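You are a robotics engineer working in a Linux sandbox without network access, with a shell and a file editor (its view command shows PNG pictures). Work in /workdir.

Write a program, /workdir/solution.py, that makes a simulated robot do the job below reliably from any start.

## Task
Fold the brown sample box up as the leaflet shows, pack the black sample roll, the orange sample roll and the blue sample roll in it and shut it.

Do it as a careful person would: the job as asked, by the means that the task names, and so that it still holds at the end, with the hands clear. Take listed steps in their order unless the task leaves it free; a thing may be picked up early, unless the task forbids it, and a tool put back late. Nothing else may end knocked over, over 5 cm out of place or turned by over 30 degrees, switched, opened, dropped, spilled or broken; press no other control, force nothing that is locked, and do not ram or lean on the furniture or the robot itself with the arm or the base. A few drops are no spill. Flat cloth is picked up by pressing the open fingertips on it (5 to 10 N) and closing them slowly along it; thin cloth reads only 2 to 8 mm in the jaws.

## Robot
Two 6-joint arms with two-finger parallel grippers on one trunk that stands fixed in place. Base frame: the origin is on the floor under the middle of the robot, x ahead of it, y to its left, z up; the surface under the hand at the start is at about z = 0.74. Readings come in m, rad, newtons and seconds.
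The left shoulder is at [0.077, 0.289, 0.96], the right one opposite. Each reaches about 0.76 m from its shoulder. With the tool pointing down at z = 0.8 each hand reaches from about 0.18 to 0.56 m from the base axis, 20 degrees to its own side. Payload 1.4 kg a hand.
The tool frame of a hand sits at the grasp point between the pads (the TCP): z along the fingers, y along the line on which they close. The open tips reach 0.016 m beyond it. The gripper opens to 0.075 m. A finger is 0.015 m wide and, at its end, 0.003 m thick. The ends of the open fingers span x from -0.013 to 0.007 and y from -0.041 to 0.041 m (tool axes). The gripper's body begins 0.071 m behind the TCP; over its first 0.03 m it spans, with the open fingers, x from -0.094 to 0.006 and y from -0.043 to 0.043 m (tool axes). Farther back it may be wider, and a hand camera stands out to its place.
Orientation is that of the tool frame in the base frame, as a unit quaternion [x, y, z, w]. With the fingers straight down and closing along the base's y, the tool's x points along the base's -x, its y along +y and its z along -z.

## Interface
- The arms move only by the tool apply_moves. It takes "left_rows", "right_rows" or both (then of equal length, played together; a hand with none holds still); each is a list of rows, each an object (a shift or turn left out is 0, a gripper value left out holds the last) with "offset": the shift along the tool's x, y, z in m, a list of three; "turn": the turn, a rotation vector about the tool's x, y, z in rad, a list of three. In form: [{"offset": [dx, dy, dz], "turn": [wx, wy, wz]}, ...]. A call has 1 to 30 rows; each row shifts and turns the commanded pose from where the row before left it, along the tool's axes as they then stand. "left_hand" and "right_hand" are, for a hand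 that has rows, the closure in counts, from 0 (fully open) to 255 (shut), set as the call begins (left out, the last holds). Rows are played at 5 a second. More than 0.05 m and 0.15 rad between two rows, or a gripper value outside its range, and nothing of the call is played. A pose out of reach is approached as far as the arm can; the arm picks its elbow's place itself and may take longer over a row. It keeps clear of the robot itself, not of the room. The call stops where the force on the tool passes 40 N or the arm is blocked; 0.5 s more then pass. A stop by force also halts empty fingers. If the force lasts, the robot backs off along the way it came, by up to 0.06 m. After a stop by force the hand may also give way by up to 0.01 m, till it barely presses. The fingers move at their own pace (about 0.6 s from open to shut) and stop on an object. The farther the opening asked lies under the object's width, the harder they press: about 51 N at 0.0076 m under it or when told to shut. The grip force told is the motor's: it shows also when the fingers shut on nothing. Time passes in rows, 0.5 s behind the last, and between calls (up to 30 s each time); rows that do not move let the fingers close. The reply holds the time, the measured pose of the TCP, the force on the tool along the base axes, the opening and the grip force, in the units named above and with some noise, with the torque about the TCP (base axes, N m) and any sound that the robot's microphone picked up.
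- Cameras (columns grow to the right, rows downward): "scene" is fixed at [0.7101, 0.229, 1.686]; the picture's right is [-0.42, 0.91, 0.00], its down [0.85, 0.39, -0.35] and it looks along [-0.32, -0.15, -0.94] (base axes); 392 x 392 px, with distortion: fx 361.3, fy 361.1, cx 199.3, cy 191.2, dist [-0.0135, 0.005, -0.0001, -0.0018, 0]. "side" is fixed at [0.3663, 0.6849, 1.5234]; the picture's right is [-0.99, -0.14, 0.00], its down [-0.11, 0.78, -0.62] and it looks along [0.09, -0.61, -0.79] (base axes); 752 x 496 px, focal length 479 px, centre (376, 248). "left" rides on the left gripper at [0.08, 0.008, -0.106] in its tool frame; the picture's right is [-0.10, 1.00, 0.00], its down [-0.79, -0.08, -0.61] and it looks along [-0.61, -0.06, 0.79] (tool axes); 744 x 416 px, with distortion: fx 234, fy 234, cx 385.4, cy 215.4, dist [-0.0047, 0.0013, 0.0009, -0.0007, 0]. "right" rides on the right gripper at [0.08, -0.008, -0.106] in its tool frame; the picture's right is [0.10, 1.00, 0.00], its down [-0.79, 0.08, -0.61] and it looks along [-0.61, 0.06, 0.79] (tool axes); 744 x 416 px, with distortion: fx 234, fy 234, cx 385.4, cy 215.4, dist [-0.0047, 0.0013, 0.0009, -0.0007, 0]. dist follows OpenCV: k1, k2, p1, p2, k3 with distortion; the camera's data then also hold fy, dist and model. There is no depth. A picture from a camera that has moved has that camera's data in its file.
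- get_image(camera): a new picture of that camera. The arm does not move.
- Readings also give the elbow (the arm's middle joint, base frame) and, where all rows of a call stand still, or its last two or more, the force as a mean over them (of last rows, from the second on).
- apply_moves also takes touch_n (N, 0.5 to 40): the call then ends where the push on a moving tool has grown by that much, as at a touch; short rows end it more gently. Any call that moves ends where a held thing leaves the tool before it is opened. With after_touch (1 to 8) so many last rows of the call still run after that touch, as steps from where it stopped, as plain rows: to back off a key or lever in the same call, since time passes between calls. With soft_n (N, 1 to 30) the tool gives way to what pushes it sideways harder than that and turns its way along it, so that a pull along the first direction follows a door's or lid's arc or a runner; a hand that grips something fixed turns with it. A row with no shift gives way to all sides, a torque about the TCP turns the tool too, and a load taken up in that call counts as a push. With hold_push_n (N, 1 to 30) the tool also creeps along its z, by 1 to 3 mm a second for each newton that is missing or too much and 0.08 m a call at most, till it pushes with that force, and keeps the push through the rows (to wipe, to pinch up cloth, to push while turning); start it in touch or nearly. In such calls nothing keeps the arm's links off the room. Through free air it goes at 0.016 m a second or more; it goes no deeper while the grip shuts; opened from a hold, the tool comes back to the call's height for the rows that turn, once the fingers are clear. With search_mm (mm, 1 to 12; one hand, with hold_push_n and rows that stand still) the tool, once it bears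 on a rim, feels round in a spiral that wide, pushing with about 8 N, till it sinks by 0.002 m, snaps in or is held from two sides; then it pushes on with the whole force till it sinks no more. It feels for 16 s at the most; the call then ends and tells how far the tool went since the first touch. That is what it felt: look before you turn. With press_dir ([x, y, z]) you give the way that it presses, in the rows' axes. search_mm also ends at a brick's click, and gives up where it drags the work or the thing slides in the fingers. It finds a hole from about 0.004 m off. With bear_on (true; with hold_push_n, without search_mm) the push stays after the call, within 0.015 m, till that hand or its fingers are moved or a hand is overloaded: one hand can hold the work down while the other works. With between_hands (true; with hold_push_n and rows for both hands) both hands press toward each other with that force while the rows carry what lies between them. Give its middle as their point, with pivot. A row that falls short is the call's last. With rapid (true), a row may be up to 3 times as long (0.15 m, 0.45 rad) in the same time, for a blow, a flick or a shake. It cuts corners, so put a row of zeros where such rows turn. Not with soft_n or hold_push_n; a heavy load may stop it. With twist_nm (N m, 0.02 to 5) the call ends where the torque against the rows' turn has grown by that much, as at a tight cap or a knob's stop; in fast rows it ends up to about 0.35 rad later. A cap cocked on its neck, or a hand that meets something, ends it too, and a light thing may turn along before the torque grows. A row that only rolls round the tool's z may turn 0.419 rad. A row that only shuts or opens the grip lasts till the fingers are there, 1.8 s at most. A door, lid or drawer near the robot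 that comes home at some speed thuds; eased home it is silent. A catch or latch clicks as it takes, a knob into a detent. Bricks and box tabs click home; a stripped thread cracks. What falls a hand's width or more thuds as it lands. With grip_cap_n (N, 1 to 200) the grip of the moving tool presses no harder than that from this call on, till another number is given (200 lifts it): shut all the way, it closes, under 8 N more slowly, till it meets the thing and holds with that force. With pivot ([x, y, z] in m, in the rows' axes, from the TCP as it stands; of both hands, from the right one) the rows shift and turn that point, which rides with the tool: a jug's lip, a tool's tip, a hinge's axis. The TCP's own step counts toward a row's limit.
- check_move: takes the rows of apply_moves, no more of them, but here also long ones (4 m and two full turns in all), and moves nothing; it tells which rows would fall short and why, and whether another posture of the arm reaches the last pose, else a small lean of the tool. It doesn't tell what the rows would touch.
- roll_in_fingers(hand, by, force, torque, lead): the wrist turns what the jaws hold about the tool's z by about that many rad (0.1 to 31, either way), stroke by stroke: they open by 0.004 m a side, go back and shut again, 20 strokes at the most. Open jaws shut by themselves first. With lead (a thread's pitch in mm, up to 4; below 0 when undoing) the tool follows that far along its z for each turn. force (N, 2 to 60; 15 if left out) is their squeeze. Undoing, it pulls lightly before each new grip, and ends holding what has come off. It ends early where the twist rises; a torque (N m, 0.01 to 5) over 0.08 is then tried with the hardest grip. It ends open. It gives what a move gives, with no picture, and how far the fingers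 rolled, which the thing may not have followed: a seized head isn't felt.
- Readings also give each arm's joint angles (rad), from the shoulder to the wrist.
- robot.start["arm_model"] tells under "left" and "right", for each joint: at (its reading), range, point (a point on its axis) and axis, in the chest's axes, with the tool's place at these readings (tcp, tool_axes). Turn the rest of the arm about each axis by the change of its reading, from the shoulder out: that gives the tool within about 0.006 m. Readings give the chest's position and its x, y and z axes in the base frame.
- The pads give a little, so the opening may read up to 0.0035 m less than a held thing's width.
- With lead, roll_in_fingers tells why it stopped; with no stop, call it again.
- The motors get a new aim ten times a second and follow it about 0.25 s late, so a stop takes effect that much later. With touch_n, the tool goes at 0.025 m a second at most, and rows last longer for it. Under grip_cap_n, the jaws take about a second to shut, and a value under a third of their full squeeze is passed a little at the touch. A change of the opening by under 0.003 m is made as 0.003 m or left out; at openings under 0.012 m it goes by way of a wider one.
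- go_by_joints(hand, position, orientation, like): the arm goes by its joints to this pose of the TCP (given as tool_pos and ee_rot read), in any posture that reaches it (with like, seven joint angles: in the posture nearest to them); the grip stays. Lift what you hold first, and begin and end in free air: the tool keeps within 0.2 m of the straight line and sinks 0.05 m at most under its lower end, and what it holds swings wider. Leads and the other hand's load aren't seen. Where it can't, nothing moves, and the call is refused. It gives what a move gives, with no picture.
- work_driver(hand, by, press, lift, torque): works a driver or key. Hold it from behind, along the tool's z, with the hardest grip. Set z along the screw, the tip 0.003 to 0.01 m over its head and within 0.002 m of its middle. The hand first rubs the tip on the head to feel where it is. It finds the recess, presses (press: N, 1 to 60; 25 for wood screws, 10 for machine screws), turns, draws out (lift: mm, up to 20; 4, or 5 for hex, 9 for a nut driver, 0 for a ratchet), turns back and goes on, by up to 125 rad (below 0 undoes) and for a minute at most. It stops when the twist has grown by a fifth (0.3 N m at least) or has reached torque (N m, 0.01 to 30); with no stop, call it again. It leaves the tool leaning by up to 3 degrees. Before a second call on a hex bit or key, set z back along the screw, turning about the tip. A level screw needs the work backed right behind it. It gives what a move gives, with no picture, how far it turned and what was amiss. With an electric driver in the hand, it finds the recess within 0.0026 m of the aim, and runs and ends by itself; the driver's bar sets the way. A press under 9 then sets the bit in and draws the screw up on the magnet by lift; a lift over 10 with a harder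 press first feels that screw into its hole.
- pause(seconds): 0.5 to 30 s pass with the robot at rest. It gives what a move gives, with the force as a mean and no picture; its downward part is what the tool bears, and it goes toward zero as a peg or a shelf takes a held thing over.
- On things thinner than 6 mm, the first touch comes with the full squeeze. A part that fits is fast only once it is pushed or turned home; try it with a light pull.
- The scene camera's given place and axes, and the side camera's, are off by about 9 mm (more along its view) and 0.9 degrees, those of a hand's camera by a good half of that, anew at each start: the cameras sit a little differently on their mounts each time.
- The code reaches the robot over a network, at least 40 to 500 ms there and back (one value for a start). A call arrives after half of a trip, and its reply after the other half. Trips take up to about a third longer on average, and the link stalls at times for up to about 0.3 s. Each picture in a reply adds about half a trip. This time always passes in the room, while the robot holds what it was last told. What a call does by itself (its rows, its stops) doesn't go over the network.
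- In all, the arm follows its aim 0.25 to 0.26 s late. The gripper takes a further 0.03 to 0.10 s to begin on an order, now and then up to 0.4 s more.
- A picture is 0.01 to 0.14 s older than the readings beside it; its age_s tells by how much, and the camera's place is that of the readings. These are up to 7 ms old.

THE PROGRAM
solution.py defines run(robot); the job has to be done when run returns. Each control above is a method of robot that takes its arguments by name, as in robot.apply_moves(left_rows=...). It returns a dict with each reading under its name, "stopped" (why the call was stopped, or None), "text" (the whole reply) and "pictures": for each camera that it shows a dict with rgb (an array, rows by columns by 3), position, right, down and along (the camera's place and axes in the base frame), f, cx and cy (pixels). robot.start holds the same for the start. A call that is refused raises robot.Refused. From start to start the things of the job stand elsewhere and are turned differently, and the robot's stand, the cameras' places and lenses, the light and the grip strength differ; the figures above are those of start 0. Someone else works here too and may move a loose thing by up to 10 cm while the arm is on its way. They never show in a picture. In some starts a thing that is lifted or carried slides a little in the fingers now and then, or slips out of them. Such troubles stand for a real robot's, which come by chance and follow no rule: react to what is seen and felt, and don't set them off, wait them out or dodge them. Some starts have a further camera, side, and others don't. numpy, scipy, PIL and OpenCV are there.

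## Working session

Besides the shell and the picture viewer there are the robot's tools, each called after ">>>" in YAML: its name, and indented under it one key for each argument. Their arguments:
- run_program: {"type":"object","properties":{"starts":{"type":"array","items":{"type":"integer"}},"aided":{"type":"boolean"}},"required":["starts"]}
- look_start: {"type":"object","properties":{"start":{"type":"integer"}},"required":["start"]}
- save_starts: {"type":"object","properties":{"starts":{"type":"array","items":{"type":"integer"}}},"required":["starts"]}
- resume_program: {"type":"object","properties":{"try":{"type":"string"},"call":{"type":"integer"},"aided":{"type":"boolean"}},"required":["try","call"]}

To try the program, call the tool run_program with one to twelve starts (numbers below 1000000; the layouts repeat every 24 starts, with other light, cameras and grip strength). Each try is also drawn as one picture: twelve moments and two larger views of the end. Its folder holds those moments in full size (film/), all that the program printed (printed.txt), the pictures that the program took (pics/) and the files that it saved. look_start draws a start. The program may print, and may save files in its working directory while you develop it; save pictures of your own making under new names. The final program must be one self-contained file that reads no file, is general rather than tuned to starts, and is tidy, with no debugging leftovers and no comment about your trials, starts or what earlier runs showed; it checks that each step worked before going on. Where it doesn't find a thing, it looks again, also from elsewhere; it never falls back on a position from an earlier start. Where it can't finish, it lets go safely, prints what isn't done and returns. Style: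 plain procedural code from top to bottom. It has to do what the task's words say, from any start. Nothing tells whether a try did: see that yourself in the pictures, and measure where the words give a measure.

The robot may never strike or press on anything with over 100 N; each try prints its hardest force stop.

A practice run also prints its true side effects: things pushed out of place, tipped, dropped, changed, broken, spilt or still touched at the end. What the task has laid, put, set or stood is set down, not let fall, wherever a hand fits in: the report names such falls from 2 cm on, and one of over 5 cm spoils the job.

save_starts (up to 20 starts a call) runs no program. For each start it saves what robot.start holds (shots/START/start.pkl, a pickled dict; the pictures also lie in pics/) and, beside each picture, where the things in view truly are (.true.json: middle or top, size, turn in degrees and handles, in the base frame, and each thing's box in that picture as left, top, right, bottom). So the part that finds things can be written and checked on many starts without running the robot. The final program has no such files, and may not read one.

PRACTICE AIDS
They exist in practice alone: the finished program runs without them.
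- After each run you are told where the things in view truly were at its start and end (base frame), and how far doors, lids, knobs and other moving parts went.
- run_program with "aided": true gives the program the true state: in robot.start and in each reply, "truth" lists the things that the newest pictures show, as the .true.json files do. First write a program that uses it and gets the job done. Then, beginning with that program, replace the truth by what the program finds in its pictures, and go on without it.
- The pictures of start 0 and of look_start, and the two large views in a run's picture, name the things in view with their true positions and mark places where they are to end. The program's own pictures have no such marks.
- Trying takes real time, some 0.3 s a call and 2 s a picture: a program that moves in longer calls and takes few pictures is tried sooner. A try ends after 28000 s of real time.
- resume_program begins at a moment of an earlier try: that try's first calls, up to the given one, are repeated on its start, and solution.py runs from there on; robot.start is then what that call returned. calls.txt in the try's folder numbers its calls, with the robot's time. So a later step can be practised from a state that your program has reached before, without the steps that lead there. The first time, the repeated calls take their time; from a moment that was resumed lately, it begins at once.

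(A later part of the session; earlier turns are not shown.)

```bash
cd /workdir; cat src/a_arm.py src/b_box.py
```

```text
"""Fold a mailer box from its flat blank, pack three rolls in it and shut it."""
from types import SimpleNamespace

import cv2
import numpy as np
from scipy import ndimage
from scipy.spatial.transform import Rotation

TABLE = 0.74
X, Y, Z = np.eye(3)
TIP = np.array([0, 0, 0.016])
SIGN = {'left': 1, 'right': -1}
OTHER = {'left': 'right', 'right': 'left'}

now = SimpleNamespace()


class Stuck(Exception):
    """A step of the job cannot be done."""


# ------------------------------------------------------------------ poses, as 4 x 4 matrices

def sin(degrees):
    return np.sin(np.radians(degrees))


def cos(degrees):
    return np.cos(np.radians(degrees))


def heading(degrees):
    return np.array([cos(degrees), sin(degrees), 0])


def pose_of(position, axes=np.eye(3)):
    pose = np.eye(4)
    pose[:3, :3], pose[:3, 3] = axes, position
    return pose


def shift(x, y=None, z=None):
    return pose_of(x if y is None else (x, y, z))


def spin(axis, degrees, about=(0, 0, 0)):
    axes = Rotation.from_rotvec(np.radians(degrees) * np.asarray(axis)).as_matrix()
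    return pose_of(about - axes @ about, axes)


def inverse(pose):
    return np.linalg.inv(pose)


def carried(pose, points):
    """Points given in a pose's frame, in the outer frame. The pose may be an array of poses."""
    points = np.asarray(points, float)
    place = pose[..., :3, 3] if points.ndim == 1 else pose[..., None, :3, 3]
    return points @ np.swapaxes(pose[..., :3, :3], -1, -2) + place


def turn_between(a, b):
    return Rotation.from_matrix(b[:3, :3] @ a[:3, :3].T).as_rotvec()


def blend(a, b, part):
    axes = Rotation.from_rotvec(turn_between(a, b) * part).as_matrix() @ a[:3, :3]
    return pose_of(a[:3, 3] + (b[:3, 3] - a[:3, 3]) * part, axes)


def lying(x, y, yaw):
    return shift(x, y, TABLE) @ spin(Z, yaw)


def yaw_of(pose):
    return np.degrees(np.arctan2(pose[1, 0], pose[0, 0]))


def downward(yaw, pitch=0, roll=0):
    """Fingers down, camera looking along yaw. Pitch leads the tips away from the camera, roll to the tool's +y."""
    return spin(Z, yaw) @ spin(X, roll) @ spin(Y, 180 - pitch)


def tip_at(point, turn, tip=TIP):
    return shift(point) @ turn @ shift(-np.asarray(tip))


# ------------------------------------------------------------------ the arms' reach

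JOINT_LOW = np.array([-2.583, -1.536, 0.035, -1.536, 0.035, -2.059])
JOINT_HIGH = np.array([3.019, 2.059, 3.054, 1.536, 3.107, 2.059])
JOINT_STIFFNESS = np.array([80, 80, 80, 10, 10, 10])
UPPER_ARM, FOREARM, FOREARM_BEND, WRIST_LINK = 0.264, np.hypot(0.245, 0.06), np.arctan2(0.06, 0.245), 0.074
WRIST = np.array([-0.044, 0, -0.1663])
HULL = np.array([(x, y, z) for x in (-0.094, 0.006) for y in (-0.043, 0.043) for z in (-0.071, -0.101)]
                + [(0.095, y, -0.094) for y in (-0.02, 0.02)] + [(-0.052, y, -0.032) for y in (-0.013, 0.013)])
HAND_BALLS = np.array([(0, 0, 0), (-0.02, 0, -0.04), (-0.07, 0, -0.085), (-0.02, 0, -0.085), (0.08, 0, -0.106),
                       (-0.044, 0, -0.13), WRIST])
BALL_SIZES = np.array([0.02, 0.04, 0.05, 0.05, 0.03, 0.05, 0.06, 0.055, 0.05, 0.06])


def arm_base(hand):
    return np.array([0.06, 0.3 * SIGN[hand], 0.96])


def posture(hand, pose):
    """Joint angles for tool poses, the length of arm to spare, and the middles of balls that cover the arm."""
    wrist = carried(pose, WRIST) - arm_base(hand)
    swing = np.arctan2(wrist[..., 1], wrist[..., 0])
    out = np.stack([np.cos(swing), np.sin(swing), 0 * swing], -1)
    axes = pose[..., :3, :3] * [-1, 1, -1]
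    along = np.einsum('...i,...ij->...j', out, axes)
    across = np.einsum('...i,...ij->...j', np.cross(Z, out), axes)
    lean = np.arctan2(along[..., 2], axes[..., 2, 2])
    far = np.hypot(wrist[..., 0], wrist[..., 1]) - 0.02 + WRIST_LINK * np.sin(lean)
    high = wrist[..., 2] + WRIST_LINK * np.cos(lean)
    span = np.hypot(far, high)
    corner = (UPPER_ARM ** 2 + span ** 2 - FOREARM ** 2) / (2 * UPPER_ARM * span)
    shoulder = np.arctan2(far, high) - np.arccos(np.clip(corner, -1, 1))
    elbow_far, elbow_high = UPPER_ARM * np.sin(shoulder), UPPER_ARM * np.cos(shoulder)
    slope = np.arctan2(elbow_high - high, far - elbow_far) + FOREARM_BEND
    sign = SIGN[hand]
    angles = np.stack([-sign * swing, shoulder, slope - shoulder + np.pi / 2, lean - slope + np.pi / 2,
                       np.pi / 2 - sign * np.arcsin(np.clip(across[..., 2], -1, 1)),
                       sign * np.arctan2(across[..., 0], across[..., 1])], -1)
    elbow = arm_base(hand) + out * (elbow_far[..., None] + 0.02) + Z * elbow_high[..., None]
    knuckle = arm_base(hand) + out * (far[..., None] + 0.02) + Z * high[..., None]
    balls = np.concatenate([carried(pose, HAND_BALLS), np.stack([knuckle, (knuckle + elbow) / 2, elbow], -2)], -2)
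    return angles, UPPER_ARM + FOREARM - span, balls


def tool_pose(hand, angles):
    swing, shoulder, elbow, lean, side, roll = np.degrees(angles)
    sign = SIGN[hand]
    return (shift(arm_base(hand)) @ spin(Z, -sign * swing) @ shift(0.02, 0, 0) @ spin(Y, shoulder)
            @ shift(0, 0, UPPER_ARM) @ spin(Y, elbow - 90) @ shift(0.245, 0, 0.06) @ spin(Y, lean - 90)
            @ shift(0, 0, -WRIST_LINK) @ spin(X, sign * (side - 90)) @ spin(Z, sign * roll) @ spin(Y, 180)
            @ shift(-WRIST))


def ease(hand, pose, balls_near=None, floor=TABLE + 0.003):
    """How easily the arm stands at these poses: 1 with room all round, under 0 not at all."""
    angles, spare, balls = posture(hand, pose)
    hull = carried(pose, HULL)
    wrist = carried(pose, WRIST)
    chest = np.minimum(np.maximum(hull[..., 0] - 0.195, hull[..., 2] - 0.95).min(-1),
                       np.maximum(wrist[..., 0] - 0.215, wrist[..., 2] - 0.975))
    margins = [(np.minimum(angles - JOINT_LOW, JOINT_HIGH - angles).min(-1) - 0.05) / 0.3, (spare - 0.004) / 0.04,
               chest / 0.04, (hull[..., 2].min(-1) - floor) / 0.02, (balls[..., 6, 2] - 0.07 - floor) / 0.02]
    if balls_near is not None:
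        margins.append(gap_between(balls, balls_near) / 0.03)
    return np.minimum(np.min(margins, 0), 1)


def gap_between(balls, others):
    """Least gap between an arm's balls and others, which are rows of x, y, z and size."""
    apart = np.linalg.norm(balls[..., None, :] - others[:, :3], axis=-1)
    return (apart - BALL_SIZES[:, None] - others[:, 3]).min((-1, -2))


def arm_balls(hand, poses):
    balls = posture(hand, poses)[2].reshape(-1, len(BALL_SIZES), 3)
    return np.vstack([np.c_[each, BALL_SIZES] for each in balls])


def give(hand, pose, point=TIP):
    """Each joint's turn for each newton with which a point of the tool pushes."""
    angles = posture(hand, pose)[0]
    here = carried(tool_pose(hand, angles), point)
    levers = np.array([carried(tool_pose(hand, angles + nudge), point) - here for nudge in np.eye(6) * 1e-6]) / 1e-6
    return levers / JOINT_STIFFNESS[:, None]


def loaded(hand, pose, force, point=TIP):
    """The command under which the soft arm, standing at pose, pushes with this force."""
    return tool_pose(hand, posture(hand, pose)[0] + give(hand, pose, point) @ force)


# ------------------------------------------------------------------ moving

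def reading(hand):
    axes = Rotation.from_quat(now.reply[hand + '_ee_rot']).as_matrix()
    return pose_of(now.reply[hand + '_tool_pos'], axes)


def opening(hand):
    return now.reply[hand + '_opening']


def rows_to(start, goal, step, turn_step):
    turn = start[:3, :3].T @ turn_between(start, goal)
    way = goal[:3, 3] - start[:3, 3]
    count = int(np.ceil(max(np.linalg.norm(way) / step, np.linalg.norm(turn) / turn_step, 1e-6)))
    return [{'offset': (way @ blend(start, goal, i / count)[:3, :3] / count).tolist(),
             'turn': (turn / count).tolist()} for i in range(count)]


def move(hand, *poses, step=0.03, turn_step=0.14, width=None, **options):
    """Lead the command through these poses, with the jaws set to width. False if the arm was held up."""
    rows = []
    for pose in poses:
        angles, spare, _ = posture(hand, pose)
        if np.minimum(angles - JOINT_LOW, JOINT_HIGH - angles).min() < 0.02 or spare < 0.001:
            break
        rows += rows_to(now.command[hand], pose, step, turn_step)
        now.command[hand] = pose
    if width is not None:
        options[hand + '_hand'] = int(np.clip(round(255 * (1 - width / 0.075)), 0, 255))
    for first in range(0, len(rows), 30):
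        now.reply = now.robot.apply_moves(**{hand + '_rows': rows[first:first + 30]}, **options)
        if now.reply['stopped'] or 'out of reach' in now.reply['text']:
            now.command[hand] = reading(hand)
            return False
    return now.command[hand] is poses[-1]


def set_jaws(hand, width, squeeze=200, rows=2):
    move(hand, *[now.command[hand]] * rows, width=width, grip_cap_n=squeeze)


def trailed(hand, pose, most=12):
    """The command that should bring the tool to pose if it goes on trailing as now, under a load of most newtons."""
    lag = posture(hand, now.command[hand])[0] - posture(hand, reading(hand))[0]
    force = np.linalg.lstsq(give(hand, pose) * JOINT_STIFFNESS[:, None], lag * JOINT_STIFFNESS, rcond=None)[0]
    return tool_pose(hand, posture(hand, pose)[0] + lag * most / max(np.linalg.norm(force), most))


def settle(hand, pose):
    move(hand, pose)
    for _ in range(2):
        read = reading(hand)
        if np.linalg.norm(pose[:3, 3] - read[:3, 3]) > 0.0012 or np.linalg.norm(turn_between(read, pose)) > 0.015:
            move(hand, trailed(hand, pose))


def travel(hand, goal, height=0.83):
    """Through free air: up, over by the joints, by the way that leaves most room, and down."""
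    start = now.command[hand]
    others = arm_balls(OTHER[hand], reading(OTHER[hand]))

    def raised(pose, to):
        poses = np.array([shift(Z * rise) @ pose for rise in np.linspace(0, max(to - pose[2, 3], 0), 8)])
        return poses[max(np.cumprod(ease(hand, poses) > min(0.1, ease(hand, pose) - 0.01)).sum() - 1, 0)]

    def by_joints(a, b):
        a, b = posture(hand, a)[0], posture(hand, b)[0]
        return [tool_pose(hand, each) for each in np.linspace(a, b, int(np.abs(b - a).max() / 0.12) + 2)]

    def worth(way):
        way = np.array(way)
        return min(ease(hand, way, others).min(), 0.4, (carried(way, TIP)[:, 2].min() - height + 0.06) / 0.05)

    ways = []
    for rise in (0, 0.05):
        first, last = raised(start, height + rise), raised(goal, height + rise)
        ways.append(by_joints(first, last))
        for aside in (0.15, 0.3):
            hub = posture(hand, shift(0.34, aside * SIGN[hand], max(0.92, height + rise)) @ downward(0))[0]
            hub[5] = (posture(hand, first)[0][5] + posture(hand, last)[0][5]) / 2
            ways.append(by_joints(first, tool_pose(hand, hub)) + by_joints(tool_pose(hand, hub), last))
    return move(hand, *max(ways, key=lambda way: worth(way) - 0.003 * len(way)), goal, step=0.045)


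def park(hand):
    travel(hand, shift(0.28, 0.38 * SIGN[hand], 0.95) @ downward(0), 0.88)


# ------------------------------------------------------------------ the blank
# Its frame lies under the middle of the floor, u (x) to the right side wall and v (y) to the lid.

CARD = 0.003


def mirrored(outline):
    return [(-u, v) for u, v in outline[::-1]]


def both_halves(outline):
    return outline + mirrored(outline)


SIDE = [(.0815, -.0832), (.1198, -.0832), (.1198, .0832), (.0815, .0832)]
FRONT_EAR = [(.085, -.0832), (.085, -.1325), (.1085, -.1325), (.118, -.114), (.118, -.0832)]
BACK_EAR = [(.118, .0832), (.118, .109), (.1085, .1285), (.085, .1285), (.085, .0832)]
WING = [(.077, .1295), (.085, .132), (.093, .138), (.1015, .1505), (.107, .164), (.107, .2697), (.077, .280)]
TAB = [(.029, -.169), (.029, -.172), (.061, -.172), (.061, -.169)]

# panel: the panel it hangs on, a point of its crease, the axis it folds up about, its convex pieces
PANELS = {
    'floor': (None, None, None, [both_halves([(.0815, -.0866), (.0815, .0866)])]),
    'right side': ('floor', (.0815, 0), -Y, [SIDE]),
    'left side': ('floor', (-.0815, 0), Y, [mirrored(SIDE)]),
    'right front ear': ('right side', (.1, -.0832), -X, [FRONT_EAR]),
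    'left front ear': ('left side', (-.1, -.0832), -X, [mirrored(FRONT_EAR)]),
    'right back ear': ('right side', (.1, .0832), X, [BACK_EAR]),
    'left back ear': ('left side', (-.1, .0832), X, [mirrored(BACK_EAR)]),
    'front wall': ('floor', (0, -.0866), -X, [both_halves([(.083, -.1247), (.083, -.0866)])]),
    'wall top': ('front wall', (0, -.1247), -X, [both_halves([(.080, -.1315), (.080, -.1247)])]),
    'inner wall': ('wall top', (0, -.1315), -X, [both_halves([(.076, -.169), (.079, -.1315)]), TAB, mirrored(TAB)]),
    'back wall': ('floor', (0, .0866), X, [both_halves([(.0815, .0866), (.0815, .1244)])]),
    'lid': ('back wall', (0, .1244), X, [both_halves([(.077, .1244), (.077, .2875)])]),
    'lid flap': ('lid', (0, .2875), X, [both_halves([(.072, .2875), (.061, .3175)])]),
    'right lid wing': ('lid', (.077, .2), -Y, [WING]),
    'left lid wing': ('lid', (-.077, .2), Y, [mirrored(WING)]),
}


def frame(panel, folds):
    """Where the folds (degrees by panel) take a panel from its place in the flat blank."""
    parent, crease, axis, _ = PANELS[panel]
    if parent is None:
        return np.eye(4)
    return frame(parent, folds) @ spin(axis, folds.get(panel, 0), np.array([*crease, CARD / 2]))


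def rim_of(panel):
    """Points along both edges of a panel's rim, and the rim's direction at each."""
    points, ways = [], []
    for outline in PANELS[panel][3]:
        for a, b in zip(np.array(outline), np.roll(outline, -1, 0)):
            length = np.linalg.norm(b - a)
            count = int(length / 0.005)
            for i in range(count):
                for z in (0, CARD):
                    points.append([*(a + (b - a) * (i + 0.5) / count), z])
                    ways.append([*((b - a) / length), 0])
    return np.array(points), np.array(ways)


RIMS = {panel: rim_of(panel) for panel in PANELS}


def corners(folds, panels=PANELS):
    return np.vstack([carried(frame(panel, folds), [(u, v, z) for outline in PANELS[panel][3] for u, v in outline
                                                    for z in (0, CARD)]) for panel in panels])
```

```bash
cd /workdir; cat src/e_fold.py
```

```text
# ------------------------------------------------------------------ where to work

PLACE_GRID = np.stack(np.meshgrid(np.arange(0.34, 0.541, 0.0125), np.arange(0.03, 0.39, 0.025), np.arange(-30, 76, 5),
                                  indexing='ij'), -1)
PLACES = PLACE_GRID.reshape(-1, 3)


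def place_of(box):
    return np.array([box[0, 3], box[1, 3], yaw_of(box)])


def lying_at(places):
    boxes = np.tile(np.eye(4), (*places.shape[:-1], 1, 1))
    yaw = places[..., 2]
    boxes[..., 0, 0], boxes[..., 0, 1], boxes[..., 1, 0], boxes[..., 1, 1] = cos(yaw), -sin(yaw), sin(yaw), cos(yaw)
    boxes[..., :2, 3], boxes[..., 2, 3] = places[..., :2], TABLE
    return boxes


def rate(hand, boxes, ways, near=None):
    """For each box pose and each way (a row of tool poses in the box's frame), the ease of its hardest pose."""
    return ease(hand, boxes[..., None, None, :, :] @ ways, near).min(-1)


def rank(ways):
    return np.linspace(0, 0.12, len(ways))


def rate_places(*needs):
    """How well each of PLACES suits all needs, which are pairs of a hand and its ways, best way first."""
    worth = np.minimum(room(lying_at(PLACES)), 0.6)
    for hand, ways in needs:
        open_places = worth > 0
        suits = rate(hand, lying_at(PLACES[open_places]), ways) - rank(ways)
        worth[open_places] = np.minimum(worth[open_places], suits.max(-1))
    near_by = ndimage.grey_erosion(worth.reshape(PLACE_GRID.shape[:3]), footprint=ndimage.generate_binary_structure(3, 1))
    return np.where(worth > 0, (worth + near_by.ravel().clip(0)) / 2, worth)


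def best_way(hand, ways, near=None):
    suits = np.minimum(rate(hand, now.box, ways, near), 0.6) - rank(ways)
    return int(suits.argmax()), suits.max()


def journey(places):
    way = places - place_of(now.box)
    return np.hypot(way[..., 0], way[..., 1]) + 0.003 * np.abs(way[..., 2])


def command_for(hand, tool, box=None):
    """The pose to ask for, so that the fingers stand at this pose in the box as the hand's own camera saw it."""
    return (now.seen[hand] if box is None else box) @ tool @ shift(-now.tips[hand])


def pushing(hand, tool, force, point=TIP, box=None):
    box = now.seen[hand] if box is None else box
    return loaded(hand, command_for(hand, tool, box), box[:3, :3] @ force, point)


def in_box(hand):
    return inverse(now.seen[hand]) @ reading(hand) @ shift(now.tips[hand])


def approach(hand, tool, width, height=0.83):
    set_jaws(hand, width, rows=1)
    now.seen[hand] = now.box
    travel(hand, command_for(hand, tool), height)
    look(hand)


def withdraw(hand, rise=0.06):
    move(hand, reading(hand), shift(Z * rise) @ reading(hand))
    look(hand)


# ------------------------------------------------------------------ sliding the blank

def drag_to(hand, goal):
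    """Press on a side wall and its ear, which are small enough to turn on the table, and slide toward goal."""
    push, parts = 11, np.linspace(0, 1, 7)
    spots = [(0.101 * su, 0.08 * sv, CARD) for su, side in ((-1, 'left side'), (1, 'right side')) for sv in (-1, 1)
             if now.folds[side] < 15]
    tools = np.array([tip_at(spot, downward(yaw, pitch)) for pitch in (0, 15, -15, 28, -28) for yaw in (0, 180)
                      for spot in spots])
    start = place_of(now.box)
    boxes = lying_at(start + np.outer(parts, goal - start))
    suits = np.minimum.accumulate(rate(hand, boxes, np.stack([shift(Z * z) @ tools for z in (-0.012, 0.05)], 1)))
    reached = (suits > 0.25).sum(0)
    worth = reached + np.minimum(suits[reached - 1, np.arange(len(tools))], 0.6) - 0.02 * np.arange(len(tools))
    tool, count = tools[worth.argmax()], reached[worth.argmax()]
    if count < 2:
        raise Stuck('the blank lies where I cannot slide it')
    approach(hand, shift(Z * 0.05) @ tool, 0.055)
    move(hand, command_for(hand, shift(Z * 0.01) @ tool))
    look(hand)
    move(hand, pushing(hand, tool, -push * Z), step=0.01)
    boxes = boxes[:count] @ inverse(boxes[0]) @ now.seen[hand]
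    spot = carried(boxes @ tool, TIP)
    lead = 0.3 * (spot[-1] - spot[0]) / np.linalg.norm(spot[-1] - spot[0])
    move(hand, *[loaded(hand, command_for(hand, tool, box), push * (lead - Z)) for box in boxes[1:]],
         step=0.015, turn_step=0.07)
    now.box = boxes[-1]
    withdraw(hand, 0.05)


def drag_for(*needs):
    for _ in range(5):
        worth = rate_places(*needs)
        here = min(room(now.box), *[best_way(hand, ways)[1] for hand, ways in needs])
        if here > 0.6 * worth.max():
            return
        drag_to('left', PLACES[(worth - 0.5 * journey(PLACES)).argmax()])
    if here < 0:
        raise Stuck('I cannot slide the blank to where I can fold it')


# ------------------------------------------------------------------ raising an ear from the table

def ear_signs(ear):
    return np.sign(PANELS[ear][1])


def ear_roller(ear, yaw, anchor, width, lean):
    """The tool with one fingertip on the anchor and the other leant up beyond the ear's end; and that first tip."""
    tip = np.array([0.001, -ear_signs(ear)[1] * cos(yaw) * width / 2, TIP[2]])
    return tip_at(anchor, spin(PANELS[ear][2], lean) @ downward(yaw), tip), tip


def ear_anchor(ear):
    return np.array([*PANELS[ear][1], CARD]) - 0.012 * ear_signs(ear)[1] * Y


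def ear_lift_ways(ear):
    return np.array([[ear_roller(ear, yaw, ear_anchor(ear) + Z * z, 0.06, lean)[0]
                      for z, lean in ((0.05, 0), (-0.012, 0), (-0.012, 26))] for yaw in (0, 180)])


def lift_ear(hand, ear):
    """Squeeze the ear's cut end against a finger that stands on the side wall, and roll; each go leaves it higher."""
    out, push = ear_signs(ear)[1] * Y, 16
    length = np.abs(corners({}, [ear])[:, 1]).max() - 0.0832
    for _ in range(7):
        yaw, width, anchor = 180 * best_way(hand, ear_lift_ways(ear))[0], length + 0.019, ear_anchor(ear)
        tool, tip = ear_roller(ear, yaw, anchor, width, -np.degrees(CARD / width))
        approach(hand, shift(Z * 0.05) @ tool, width, 0.8)
        move(hand, command_for(hand, shift(Z * 0.011) @ tool))
        look(hand)
        move(hand, pushing(hand, shift(Z * 0.002) @ tool, -push * Z, tip * [1, 0.25, 1]), step=0.006)
        set_jaws(hand, 0, 8, 5)
        look(hand)
        anchor = carried(in_box(hand), ear_roller(ear, yaw, anchor, opening(hand), 0)[1]) * [1, 1, 0] + CARD * Z
        for lean in (8, 18, 28, 36):
            tool, tip = ear_roller(ear, yaw, anchor - out * 0.0002 * (lean - 8), opening(hand), lean)
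            command = pushing(hand, tool, -push * (Z + 0.3 * out), tip)
            if opening(hand) < 0.02 or ease(hand, command, floor=0) < 0 or not move(hand, command, turn_step=0.1):
                break
        set_jaws(hand, max(opening(hand) + 0.012, 0.05))
        withdraw(hand)
        if now.folds[ear] > 24:
            return
    raise Stuck(f'the {ear} does not come up')


# ------------------------------------------------------------------ folding a panel that is held by its faces

def grips_on(spot, headings):
    """Tool poses in the flat blank, with the fingertips at a spot and the card between the pads."""
    return np.array([tip_at((*spot, CARD / 2), pose_of((0, 0, 0), np.c_[np.cross(up, heading(h)), up, heading(h)]))
                     for h in headings for up in (Z, -Z)])


def in_steps(stages, size=8):
    """Folds that pass through the stages, each of which names only what changes."""
    steps = [stages[0]]
    for stage in stages[1:]:
        first = steps[-1]
        count = int(np.ceil(max(abs(stage[k] - first.get(k, 0)) for k in stage) / size))
        steps += [{**first, **{k: first.get(k, 0) + (stage[k] - first.get(k, 0)) * (i + 1) / count for k in stage}}
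                  for i in range(count)]
    return steps


def ear_turn(ear):
    su, sv = ear_signs(ear)
    side = PANELS[ear][0]
    return SimpleNamespace(panel=ear, out=sv * Y, width=0.03,
                           grips=grips_on((0.101 * su, 0.097 * sv), -90 * sv - su * sv * np.array([30, 25, 35, 20, 40, 45])),
                           stages=[{ear: 70, side: 0}, {side: 62}, {side: 25, ear: 55}])


def side_turn(ear):
    su, sv = ear_signs(ear)
    side = PANELS[ear][0]
    return SimpleNamespace(panel=side, out=su * X, width=0.04,
                           grips=grips_on((0.096 * su, 0.083 * sv), 90 + 90 * su + su * np.array([0, 10, -10, 20, 30])),
                           stages=[{side: 62}, {side: 150}, {side: 82}])


def turn_ways(turn):
    frames = [frame(turn.panel, folds) for folds in in_steps(turn.stages, 25)]
    back = shift(-0.05 * Z)
    return np.array([[shift(0.035 * turn.out) @ frames[0] @ grip @ back, frames[-1] @ grip @ back]
                     + [each @ grip for each in frames] for grip in turn.grips])


def take_from_below(hand, turn, grip):
    """Slide the lower finger along the table under the slightly raised panel, and shut the jaws on it."""
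    stand = frame(turn.panel, turn.stages[0])
    tool, face = stand @ grip, stand[:3, 2]
    lower = carried(tool, [(x, 0, TIP[2]) for x in (-0.005, 0.006)]) - face * (turn.width / 2 + 0.0025)
    tool = shift(Z * (0.002 - lower[:, 2].min())) @ tool
    rim = carried(frame(turn.panel, now.folds), RIMS[turn.panel][0])
    under = ((carried(tool, TIP) - rim) @ face).max() - turn.width / 2

    def standing(gap, back):
        return shift(turn.out * (under + gap) / -(turn.out @ face)) @ tool @ shift(-back * Z)

    approach(hand, standing(0.011, 0.045), turn.width)
    settle(hand, command_for(hand, standing(0.011, 0.025)))
    look(hand)
    move(hand, *[trailed(hand, command_for(hand, standing(gap, 0))) for gap in (0.01, -0.002)], step=0.01)
    set_jaws(hand, 0, 60, 4)
    slid = reading(hand)[:3, 3] - command_for(hand, stand @ grip)[:3, 3]
    now.seen[hand] = shift(slid * [1, 1, 0]) @ now.seen[hand]
    return 0.001 < opening(hand) < 0.005


def carry_for(hand, tool, *needs):
    """With the box held at this tool pose, bring it to the best place for what comes next."""
    start = place_of(now.seen[hand])
    worth = rate_places(*needs)
    places = PLACES[worth > 0]
    boxes = lying_at(start + np.array([0.33, 0.67, 1])[:, None, None] * (places - start))
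    holdable = rate(hand, boxes, np.array([[tool, tool @ shift(-0.05 * Z)]]))[..., 0].min(0)
    worth = np.minimum(worth[worth > 0], 2 * holdable) - 0.5 * journey(places)
    if len(places) and holdable[worth.argmax()] > 0:
        boxes = boxes[:, worth.argmax()] @ inverse(lying_at(start)) @ now.seen[hand]
        move(hand, *[command_for(hand, tool, box) for box in boxes], step=0.02, turn_step=0.1)
        now.seen[hand] = boxes[-1]


def let_go(hand, tool, width):
    set_jaws(hand, width)
    move(hand, command_for(hand, tool @ shift(-0.06 * Z)))
    now.box = now.seen[hand]
    look(hand)


def fold_by_faces(hand, turn, *needs):
    """Turn a held panel about its crease; the far side of the blank bears on the table and takes the moment."""
    grip = turn.grips[best_way(hand, turn_ways(turn))[0]]
    tools = [shift(0.004 * Z) @ frame(turn.panel, folds) @ grip for folds in in_steps(turn.stages)]
    if take_from_below(hand, turn, grip):
        move(hand, *[command_for(hand, tool) for tool in tools[1:]])
        carry_for(hand, tools[-1], *needs)
        let_go(hand, tools[-1], turn.width)
    else:
        let_go(hand, in_box(hand), turn.width)


def raise_side(ear, *needs):
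    hand, side = 'left', PANELS[ear][0]
    for _ in range(6):
        if now.folds[side] > 66:
            return
        if now.folds[side] > 18:
            fold_by_faces(hand, side_turn(ear), *needs)
        else:
            drag_for((hand, ear_lift_ways(ear)), (hand, turn_ways(ear_turn(ear))))
            if now.folds[ear] < 24:
                lift_ear(hand, ear)
            fold_by_faces(hand, ear_turn(ear), (hand, turn_ways(side_turn(ear))))
    raise Stuck(f'the {side} does not stand up')
```

```bash
cd /workdir; cat src/f_front.py src/z_dev.py exp/f1.py exp/f2.py exp/f3.py mk
```

```text
# ------------------------------------------------------------------ one hand holds the floor down, the other pushes

def clearance(tools, width, points):
    """Least gap between the gripper, at each of these poses, and the points."""
    x, y, z = np.moveaxis(carried(inverse(tools), points), -1, 0)
    y, up = np.abs(y) - width / 2, TIP[2] - z
    back = 0.0025 + np.maximum(0.18 * up, 0.43 * up - 0.0075)
    finger = np.max([x - 0.007, (-0.005 - up - x) * 0.7, -0.052 - x, -y, y - back, -up, up - 0.09], 0)
    body = np.max([x - 0.008, -0.094 - x, y + width / 2 - 0.045, 0.083 - up], 0)
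    camera = np.max([x - 0.1, -x, y + width / 2 - 0.025, 0.1 - up, up - 0.15], 0)
    return np.min([finger, body, camera], 0).min(-1)


def rim_points(folds, panels):
    return np.vstack([carried(frame(panel, folds), RIMS[panel][0][::5]) for panel in panels])


def leaning(yaw, toward, lean):
    """Fingers down, then the wrist leant toward a heading."""
    return spin(heading(toward + 90), lean) @ downward(yaw)


def hold_ways(away):
    """Ways to stand the shut fingers on the floor, at the end away (1 back, -1 front) and leaning out there."""
    tools = np.array([tip_at((0, 0.02 * away, CARD), leaning(yaw, 90 * away + aside, lean))
                      for aside in (0, 25, -25) for lean in (30, 20, 40) for yaw in range(0, 360, 30)])
    return np.stack([shift(Z * z) @ tools for z in (0, 0.06, -0.015)], 1)


def hold_down(hand, ways, work, push=18):
    """Press the floor on the table, clear of the poses at which the other hand will work."""
    index, suits = best_way(hand, ways, arm_balls(OTHER[hand], now.box @ work))
    print('hold', index, suits)
    approach(hand, ways[index, 1], 0)
    move(hand, command_for(hand, shift(0.012 * Z) @ ways[index, 0]))
    move(hand, pushing(hand, ways[index, 0], -push * Z), step=0.012)


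# ------------------------------------------------------------------ the ears

# ear's angle; fingertips inward from the ear's crease and outward along the side wall; the tool's lean outward
EAR_SWEEP = [(-0.016, 0.039, 16), (0.002, 0.041, 16), (0.018, 0.035, 12), (0.029, 0.021, 5), (0.033, 0.004, 0),
             (0.031, -0.012, -3), (0.024, -0.024, -6), (0.015, -0.031, -8)]


def ear_sweep_ways(ear):
    su, sv = ear_signs(ear)
    turns = [spin(su * Y, lean) @ downward(yaw * sv + aside, pitch) for lean in (0, -12, 10)
             for yaw, pitch in ((-90, 27), (90, -10), (90, 0)) for aside in (0, -20, 20, -40, 40)]
    ways = np.array([[tip_at((su * (0.0855 - inward), sv * (0.0832 + outward), 0.013), spin(su * Y, lean) @ turn)
                      for inward, outward, lean in EAR_SWEEP] for turn in turns])
    return np.concatenate([shift(0.05 * Z) @ ways[:, :1], ways, shift(0.05 * Z) @ ways[:, 3:4]], 1)


def sweep_ear(hand, ear, way):
    """Push the ear round with the shut fingers, well past square, since it springs back."""
    approach(hand, way[0], 0)
    settle(hand, command_for(hand, shift(0.02 * Z) @ way[1]))
    for tool in way[1:-1]:
        move(hand, trailed(hand, command_for(hand, tool), 7), step=0.012)
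    tell('  end', hand)
    move(hand, *[command_for(hand, tool) for tool in (*way[6:3:-1], way[-1])], step=0.02)
    look(hand)


def turn_ears_in(hand, ears):
    holder = OTHER[hand]
    ways = {ear: ear_sweep_ways(ear) for ear in ears}
    ways = {ear: each[best_way(hand, each)[0]] for ear, each in ways.items()}
    park(hand)
    hold_down(holder, hold_ways(-ear_signs(ears[0])[1]), np.vstack(list(ways.values())))
    for ear in ears:
        sweep_ear(hand, ear, ways[ear])
    park(hand)
    withdraw(holder)


# ------------------------------------------------------------------ tipping the box by a side wall

def tipping(sv, angles, spot):
    """Ways to hold a side wall at v = spot and tip the box about its front (sv -1) or back (1) crease."""
    tips = np.array([spin(-sv * X, angle, np.array([0, 0.0866 * sv, 0])) for angle in angles])
    ways = []
    for slant in (30, 20, 40, 10):
        for su, side in ((-1, 'left side'), (1, 'right side')):
            for grip in grips_on((0.099 * su, spot), [90 + 90 * su - su * sv * slant]):
                tool = frame(side, {side: np.clip(now.folds[side], 72, 90)}) @ grip
                ways.append([tool @ shift(-0.05 * Z), *(tips @ tool)])
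    return np.array(ways)


def take_from_above(hand, tool, width=0.04):
    approach(hand, tool @ shift(-0.05 * Z), width)
    settle(hand, command_for(hand, tool @ shift(-0.03 * Z)))
    look(hand)
    move(hand, trailed(hand, command_for(hand, tool)), step=0.015)
    set_jaws(hand, 0, 60, 4)
    return 0.001 < opening(hand)


def raise_front_strip(hand):
    """Tip the box on its nose: the table bends the front wall, which then stays off the table."""
    ways = tipping(-1, np.arange(0, 71, 10), -0.05)
    index, suits = best_way(hand, ways)
    print('tip', index, suits)
    tools = ways[index, 1:]
    if take_from_above(hand, tools[0]):
        for i, tool in enumerate(tools[1:]):
            move(hand, pushing(hand, tool, -min(3 + i, 6) * Z))
            tell('  tip', hand)
        now.robot.get_image(camera='scene')
        move(hand, *[command_for(hand, tool) for tool in tools[::-1]])
    let_go(hand, tools[0], 0.04)


# ------------------------------------------------------------------ the front wall

# front wall, wall top, inner wall, the tool's lean, the jaws' opening
ROLL_OVER = [(22, 0, 0, 32, .012), (40, 4, 3, 32, .012), (58, 10, 7, 30, .02), (74, 15, 11, 28, .035),
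             (86, 22, 17, 25, .05), (88, 40, 28, 22, .052), (86, 62, 42, 18, .05), (86, 82, 52, 12, .042),
             (88, 92, 62, 6, .03)]


def roll_over_ways():
    """The finger that is nearer to the lid follows one spot of the inner wall; the other ends outside the front wall."""
    ways = []
    for pitch in (0, 15, -15, 25):
        for yaw in (0, 180):
            tools = []
            for front, top, inner, lean, width in ROLL_OVER:
                spot = carried(frame('inner wall', {'front wall': front, 'wall top': top, 'inner wall': inner}),
                               (0, -0.156, 0))
                tools.append(tip_at(spot, spin(X, lean) @ downward(yaw, pitch), TIP + Y * cos(yaw) * (width / 2 + 0.001)))
            pinch = tip_at((0, -0.0832, 0.014), downward(yaw, pitch))
            start = shift(0, -0.025, -0.012) @ tools[0]
            ways.append([shift(0.06 * Z) @ start, start, *tools, pinch, shift(0.06 * Z) @ pinch])
    return np.array(ways)


def roll_front_wall_over(hand):
    holder = OTHER[hand]
    ways = roll_over_ways()
    index, suits = best_way(hand, ways)
    print('roll', index, suits)
    above, start, *tools, pinch, clear = ways[index]
    hold_down(holder, hold_ways(1), ways[index], 22)
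    approach(hand, above, ROLL_OVER[0][4])
    settle(hand, command_for(hand, start))
    stood = carried(reading(holder), TIP)
    for tool, (*_, width) in zip(tools, ROLL_OVER):
        slid = shift((carried(reading(holder), TIP) - stood) * [1, 1, 0])
        move(hand, trailed(hand, slid @ command_for(hand, tool), 16), step=0.01, width=width)
        tell(f'  {_} {(carried(tool, TIP) * 1000).round()} {(slid[:2, 3] * 1000).round()}', hand)
        now.robot.get_image(camera=holder)
    move(hand, *[slid @ command_for(hand, pinch)] * 5, width=0)
    tell('pinch', hand)
    now.robot.get_image(camera=holder)
    set_jaws(hand, 0.04)
    move(hand, slid @ command_for(hand, clear))
    look(hand)
    park(hand)
    withdraw(holder)


BACK_EARS, FRONT_EARS = ('left back ear', 'right back ear'), ('left front ear', 'right front ear')


def tray_needs():
    return [*[('left', ear_sweep_ways(ear)[:, ::2]) for ear in BACK_EARS], ('right', hold_ways(-1)[:36]),
            *[('right', ear_sweep_ways(ear)[:, ::2]) for ear in FRONT_EARS], ('left', hold_ways(1)[:36]),
            ('left', tipping(-1, (0, 35, 70), -0.05)), ('right', roll_over_ways())]


def wall_holds():
    return np.array([frame(side, {side: np.clip(now.folds[side], 60, 90)}) @ grip
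                     for slant in (0, 20, -20) for spot in (0.03, -0.03)
                     for su, side in ((-1, 'left side'), (1, 'right side')) if now.folds[side] > 50
                     for grip in grips_on((0.099 * su, spot), [90 + 90 * su + slant])])


def move_box_for(*needs):
    """Take the box by a side wall and set it where it suits the needs."""
    hand = 'left'
    for _ in range(3):
        worth = rate_places(*needs)
        if min(room(now.box), *[best_way(each, ways)[1] for each, ways in needs]) > 0.6 * worth.max():
            return
        start, goal = place_of(now.box), PLACES[(worth - 0.5 * journey(PLACES)).argmax()]
        tools = wall_holds()
        ways = np.stack([tools, tools @ shift(-0.05 * Z)], 1)
        suits = np.minimum.accumulate(rate(hand, lying_at(np.linspace(start, goal, 5)), ways))
        tool = tools[(np.minimum(suits, 0.5).clip(0).sum(0) - rank(ways)).argmax()]
        if take_from_above(hand, tool):
            tool = shift(0.004 * Z) @ tool
            carry_for(hand, tool, *needs)
        let_go(hand, tool, 0.04)


# ================= development overlay
import pickle, base64, time
np.set_printoptions(precision=3, suppress=True, linewidth=200)
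OLD = {}; exec(OLDSRC, OLD); SH = OLD['SH']; TR = {}
class Spy:
    def __init__(s, robot, n): s.r = robot; s.n = n; s.start = robot.start; s.note(robot.start, 'start')
    def note(s, r, name):
        tr = r.get('truth')
        if tr: TR.update({t['name'].replace('brown sample box', '').strip(): t for t in (tr['things'] if isinstance(tr, dict) else tr)})
        with open('log.pkl', 'ab') as f: pickle.dump((s.n, name, {k: v for k, v in r.items() if k != 'pictures'}, dict(getattr(now, 'command', {})), dict(TR)), f)
        ex = [l for l in r['text'].split('\n') if l and not l.startswith(('left_', 'right_', 'chest', 't:', 'stopped')) and 'allow a turn' not in l and 'stops so far' not in l]
        if name == 'apply_moves' and (ex or r['stopped']): print('   |', s.n, str(r['stopped'] or '')[:80], ' / '.join(ex)[:170])
    def __getattr__(s, name):
        def call(**kw):
            s.n += 1; r = getattr(s.r, name)(**kw); s.note(r, name); return r
        return call
def tfolds(): return {k: TR[k]['now'] if k in TR else 0 for k in SH}
def tbox(): return lying(*TR['']['centre'][:2], TR['']['yaw'])
def tell(tag='', hand=None):
    s = f"{now.robot.n} {tag} " + ' '.join(f'{SH[k]}{v:.0f}' for k, v in tfolds().items() if abs(v) > 2.5 and (not WATCH or SH[k] in WATCH)) + ' box %.3f %.3f %.0f' % (*TR['']['centre'][:2], TR['']['yaw']) + (' tilt%d' % TR['']['tilt'] if TR['']['tilt'] else '')
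    if hand: s += f" tip{(carried(in_box(hand), TIP) * 1000).round().astype(int).tolist()} w{opening(hand) * 1000:.1f} F{(now.box[:3, :3].T @ now.reply[hand + '_contact_force']).round().astype(int).tolist()}".replace(', ', ',')
    print(s)
WATCH = []
def tup(T): return T[:3, 3].copy(), T[:3, :3].copy()
def look(hand):
    cam = now.robot.get_image(camera=hand)['pictures'][hand]; po = OLD['toolof'](hand, cam); w = opening(hand)
    if hand not in now.white:
        c = OLD['find_tips'](cam, po, w); print('tips', hand, c[0] * 1000, c[2]); now.tips[hand], now.white[hand] = c[:2]
    now.box, now.folds = tbox(), tfolds()
    f = OLD['fit']([(cam, *OLD['colours'](cam, now.white[hand]), OLD['gripper_mask'](cam, (po[0] + po[1] @ now.tips[hand], po[1]), w).astype(np.float32))], tup(now.box), {SH[k]: v for k, v in now.folds.items()}, {})
    if f is None or f['found'] < 25: print('   poor fit', f and f['found'])
    if f is not None: now.seen[hand] = pose_of(*f['box'])
def room(boxes):
    return np.minimum((0.6 - carried(boxes, corners(now.folds))[..., 0].max(-1)) / 0.02, (carried(boxes, (0, 0.068, 0))[..., 0] - 0.28) / 0.03)
def mark(name):
    tell('MARK ' + name); pickle.dump((now.robot.n, {k: v for k, v in vars(now).items() if k not in ('robot', 'reply')}, TR), open(f'state_{name}.pkl', 'wb'))
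def traced(name):
    f = globals()[name]
    def g(*a, **k):
        r = f(*a, **k); tell(name + ('' if r is None else f'={r}'), a[0] if isinstance(a[0], str) and a[0] in SIGN else None); return r
    globals()[name] = g
def begin(robot):
    n = 0
    if STATE: n, st, tr = pickle.loads(base64.b64decode(STATE)); vars(now).update(st); TR.update(tr)
    now.robot = Spy(robot, n); now.reply = robot.start
    if 'left_tool_pos' not in now.reply: now.reply = now.robot.pause(seconds=0.5)
    if not STATE:
        now.command = {h: reading(h) for h in SIGN}; now.tips = {h: np.zeros(3) for h in SIGN}; now.white = {}; now.box, now.folds = tbox(), tfolds(); now.seen = {h: now.box for h in SIGN}
def calib(hand):
    set_jaws(hand, 0.075); travel(hand, shift(0.36, 0.3 * SIGN[hand], 0.85) @ downward(0)); look(hand)
for n in ('drag_to','withdraw','take_from_below','carry_for','let_go','hold_down','sweep_ear','take_from_above'): traced(n)
def run(robot):
    begin(robot); park('right'); calib('left'); e='left front ear'
    raise_side('right back ear',('left',ear_lift_ways(e)),('left',turn_ways(ear_turn(e)))); mark('rs')
    raise_side(e,*tray_needs()); mark('ls')
    move_box_for(*tray_needs()); park('left'); calib('right'); mark('tray')
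    turn_ears_in('left',BACK_EARS); mark('be')
    turn_ears_in('right',FRONT_EARS); mark('fe')
for n in ('withdraw','let_go','hold_down','sweep_ear','take_from_above'): traced(n)
def run(robot):
    begin(robot); WATCH[:]='LS RS LBE RBE'.split(); park('right'); move_box_for(*tray_needs())
    turn_ears_in('left',BACK_EARS); mark('be'); WATCH[:]='LS RS LFE RFE'.split()
    turn_ears_in('right',FRONT_EARS); mark('fe'); WATCH[:]='LS RS LFE RFE FW WT IW'.split()
    raise_front_strip('left'); mark('strip')
    roll_front_wall_over('right'); mark('fw')
for n in ('take_from_below','let_go'): traced(n)
def run(robot):
    begin(robot); WATCH[:]='LS LFE'.split(); park('right'); turn=side_turn('left front ear'); move_box_for(('left',turn_ways(turn))); hand='left'
    for T in (1,2,4):
        grip = turn.grips[best_way(hand, turn_ways(turn))[0]]
        tools = [shift(0.004 * Z) @ frame(turn.panel, folds) @ grip for folds in in_steps(turn.stages)]
        take_from_below(hand, turn, grip); move(hand, *[command_for(hand, tool) for tool in tools[1:12]]); tell('top',hand)
        for i in range(T): now.reply=now.robot.pause(seconds=30); tell(f'  M{np.round(now.reply["left_moment"],2)}',hand)
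        move(hand, *[command_for(hand, tool) for tool in tools[12:]]); let_go(hand,tools[-1],0.05)
    for i in range(2): now.reply=now.robot.pause(seconds=30); tell('idle')
#!/usr/bin/env python3
# ./mk EXP [RUN MARK]
import sys,glob,base64,pickle
src=''.join(open(f).read() for f in sorted(glob.glob('/workdir/src/[a-y]_*.py')))
st=''
if len(sys.argv)>2:
    d=glob.glob(f'/workdir/runs/{int(sys.argv[2]):03d}_*')[0]; b=open(f'{d}/state_{sys.argv[3]}.pkl','rb').read(); st=base64.b64encode(b).decode(); print('resume',d.split('/')[-1],pickle.loads(b)[0])
src+='\nOLDSRC=%r\nSTATE=%r\n'%(open('/workdir/exp/lib.py').read()+open('/workdir/exp/see.py').read(),st)+open('/workdir/src/z_dev.py').read()+open(f'/workdir/exp/{sys.argv[1]}.py').read()
compile(src,'s','exec'); open('/workdir/solution.py','w').write(src)
```

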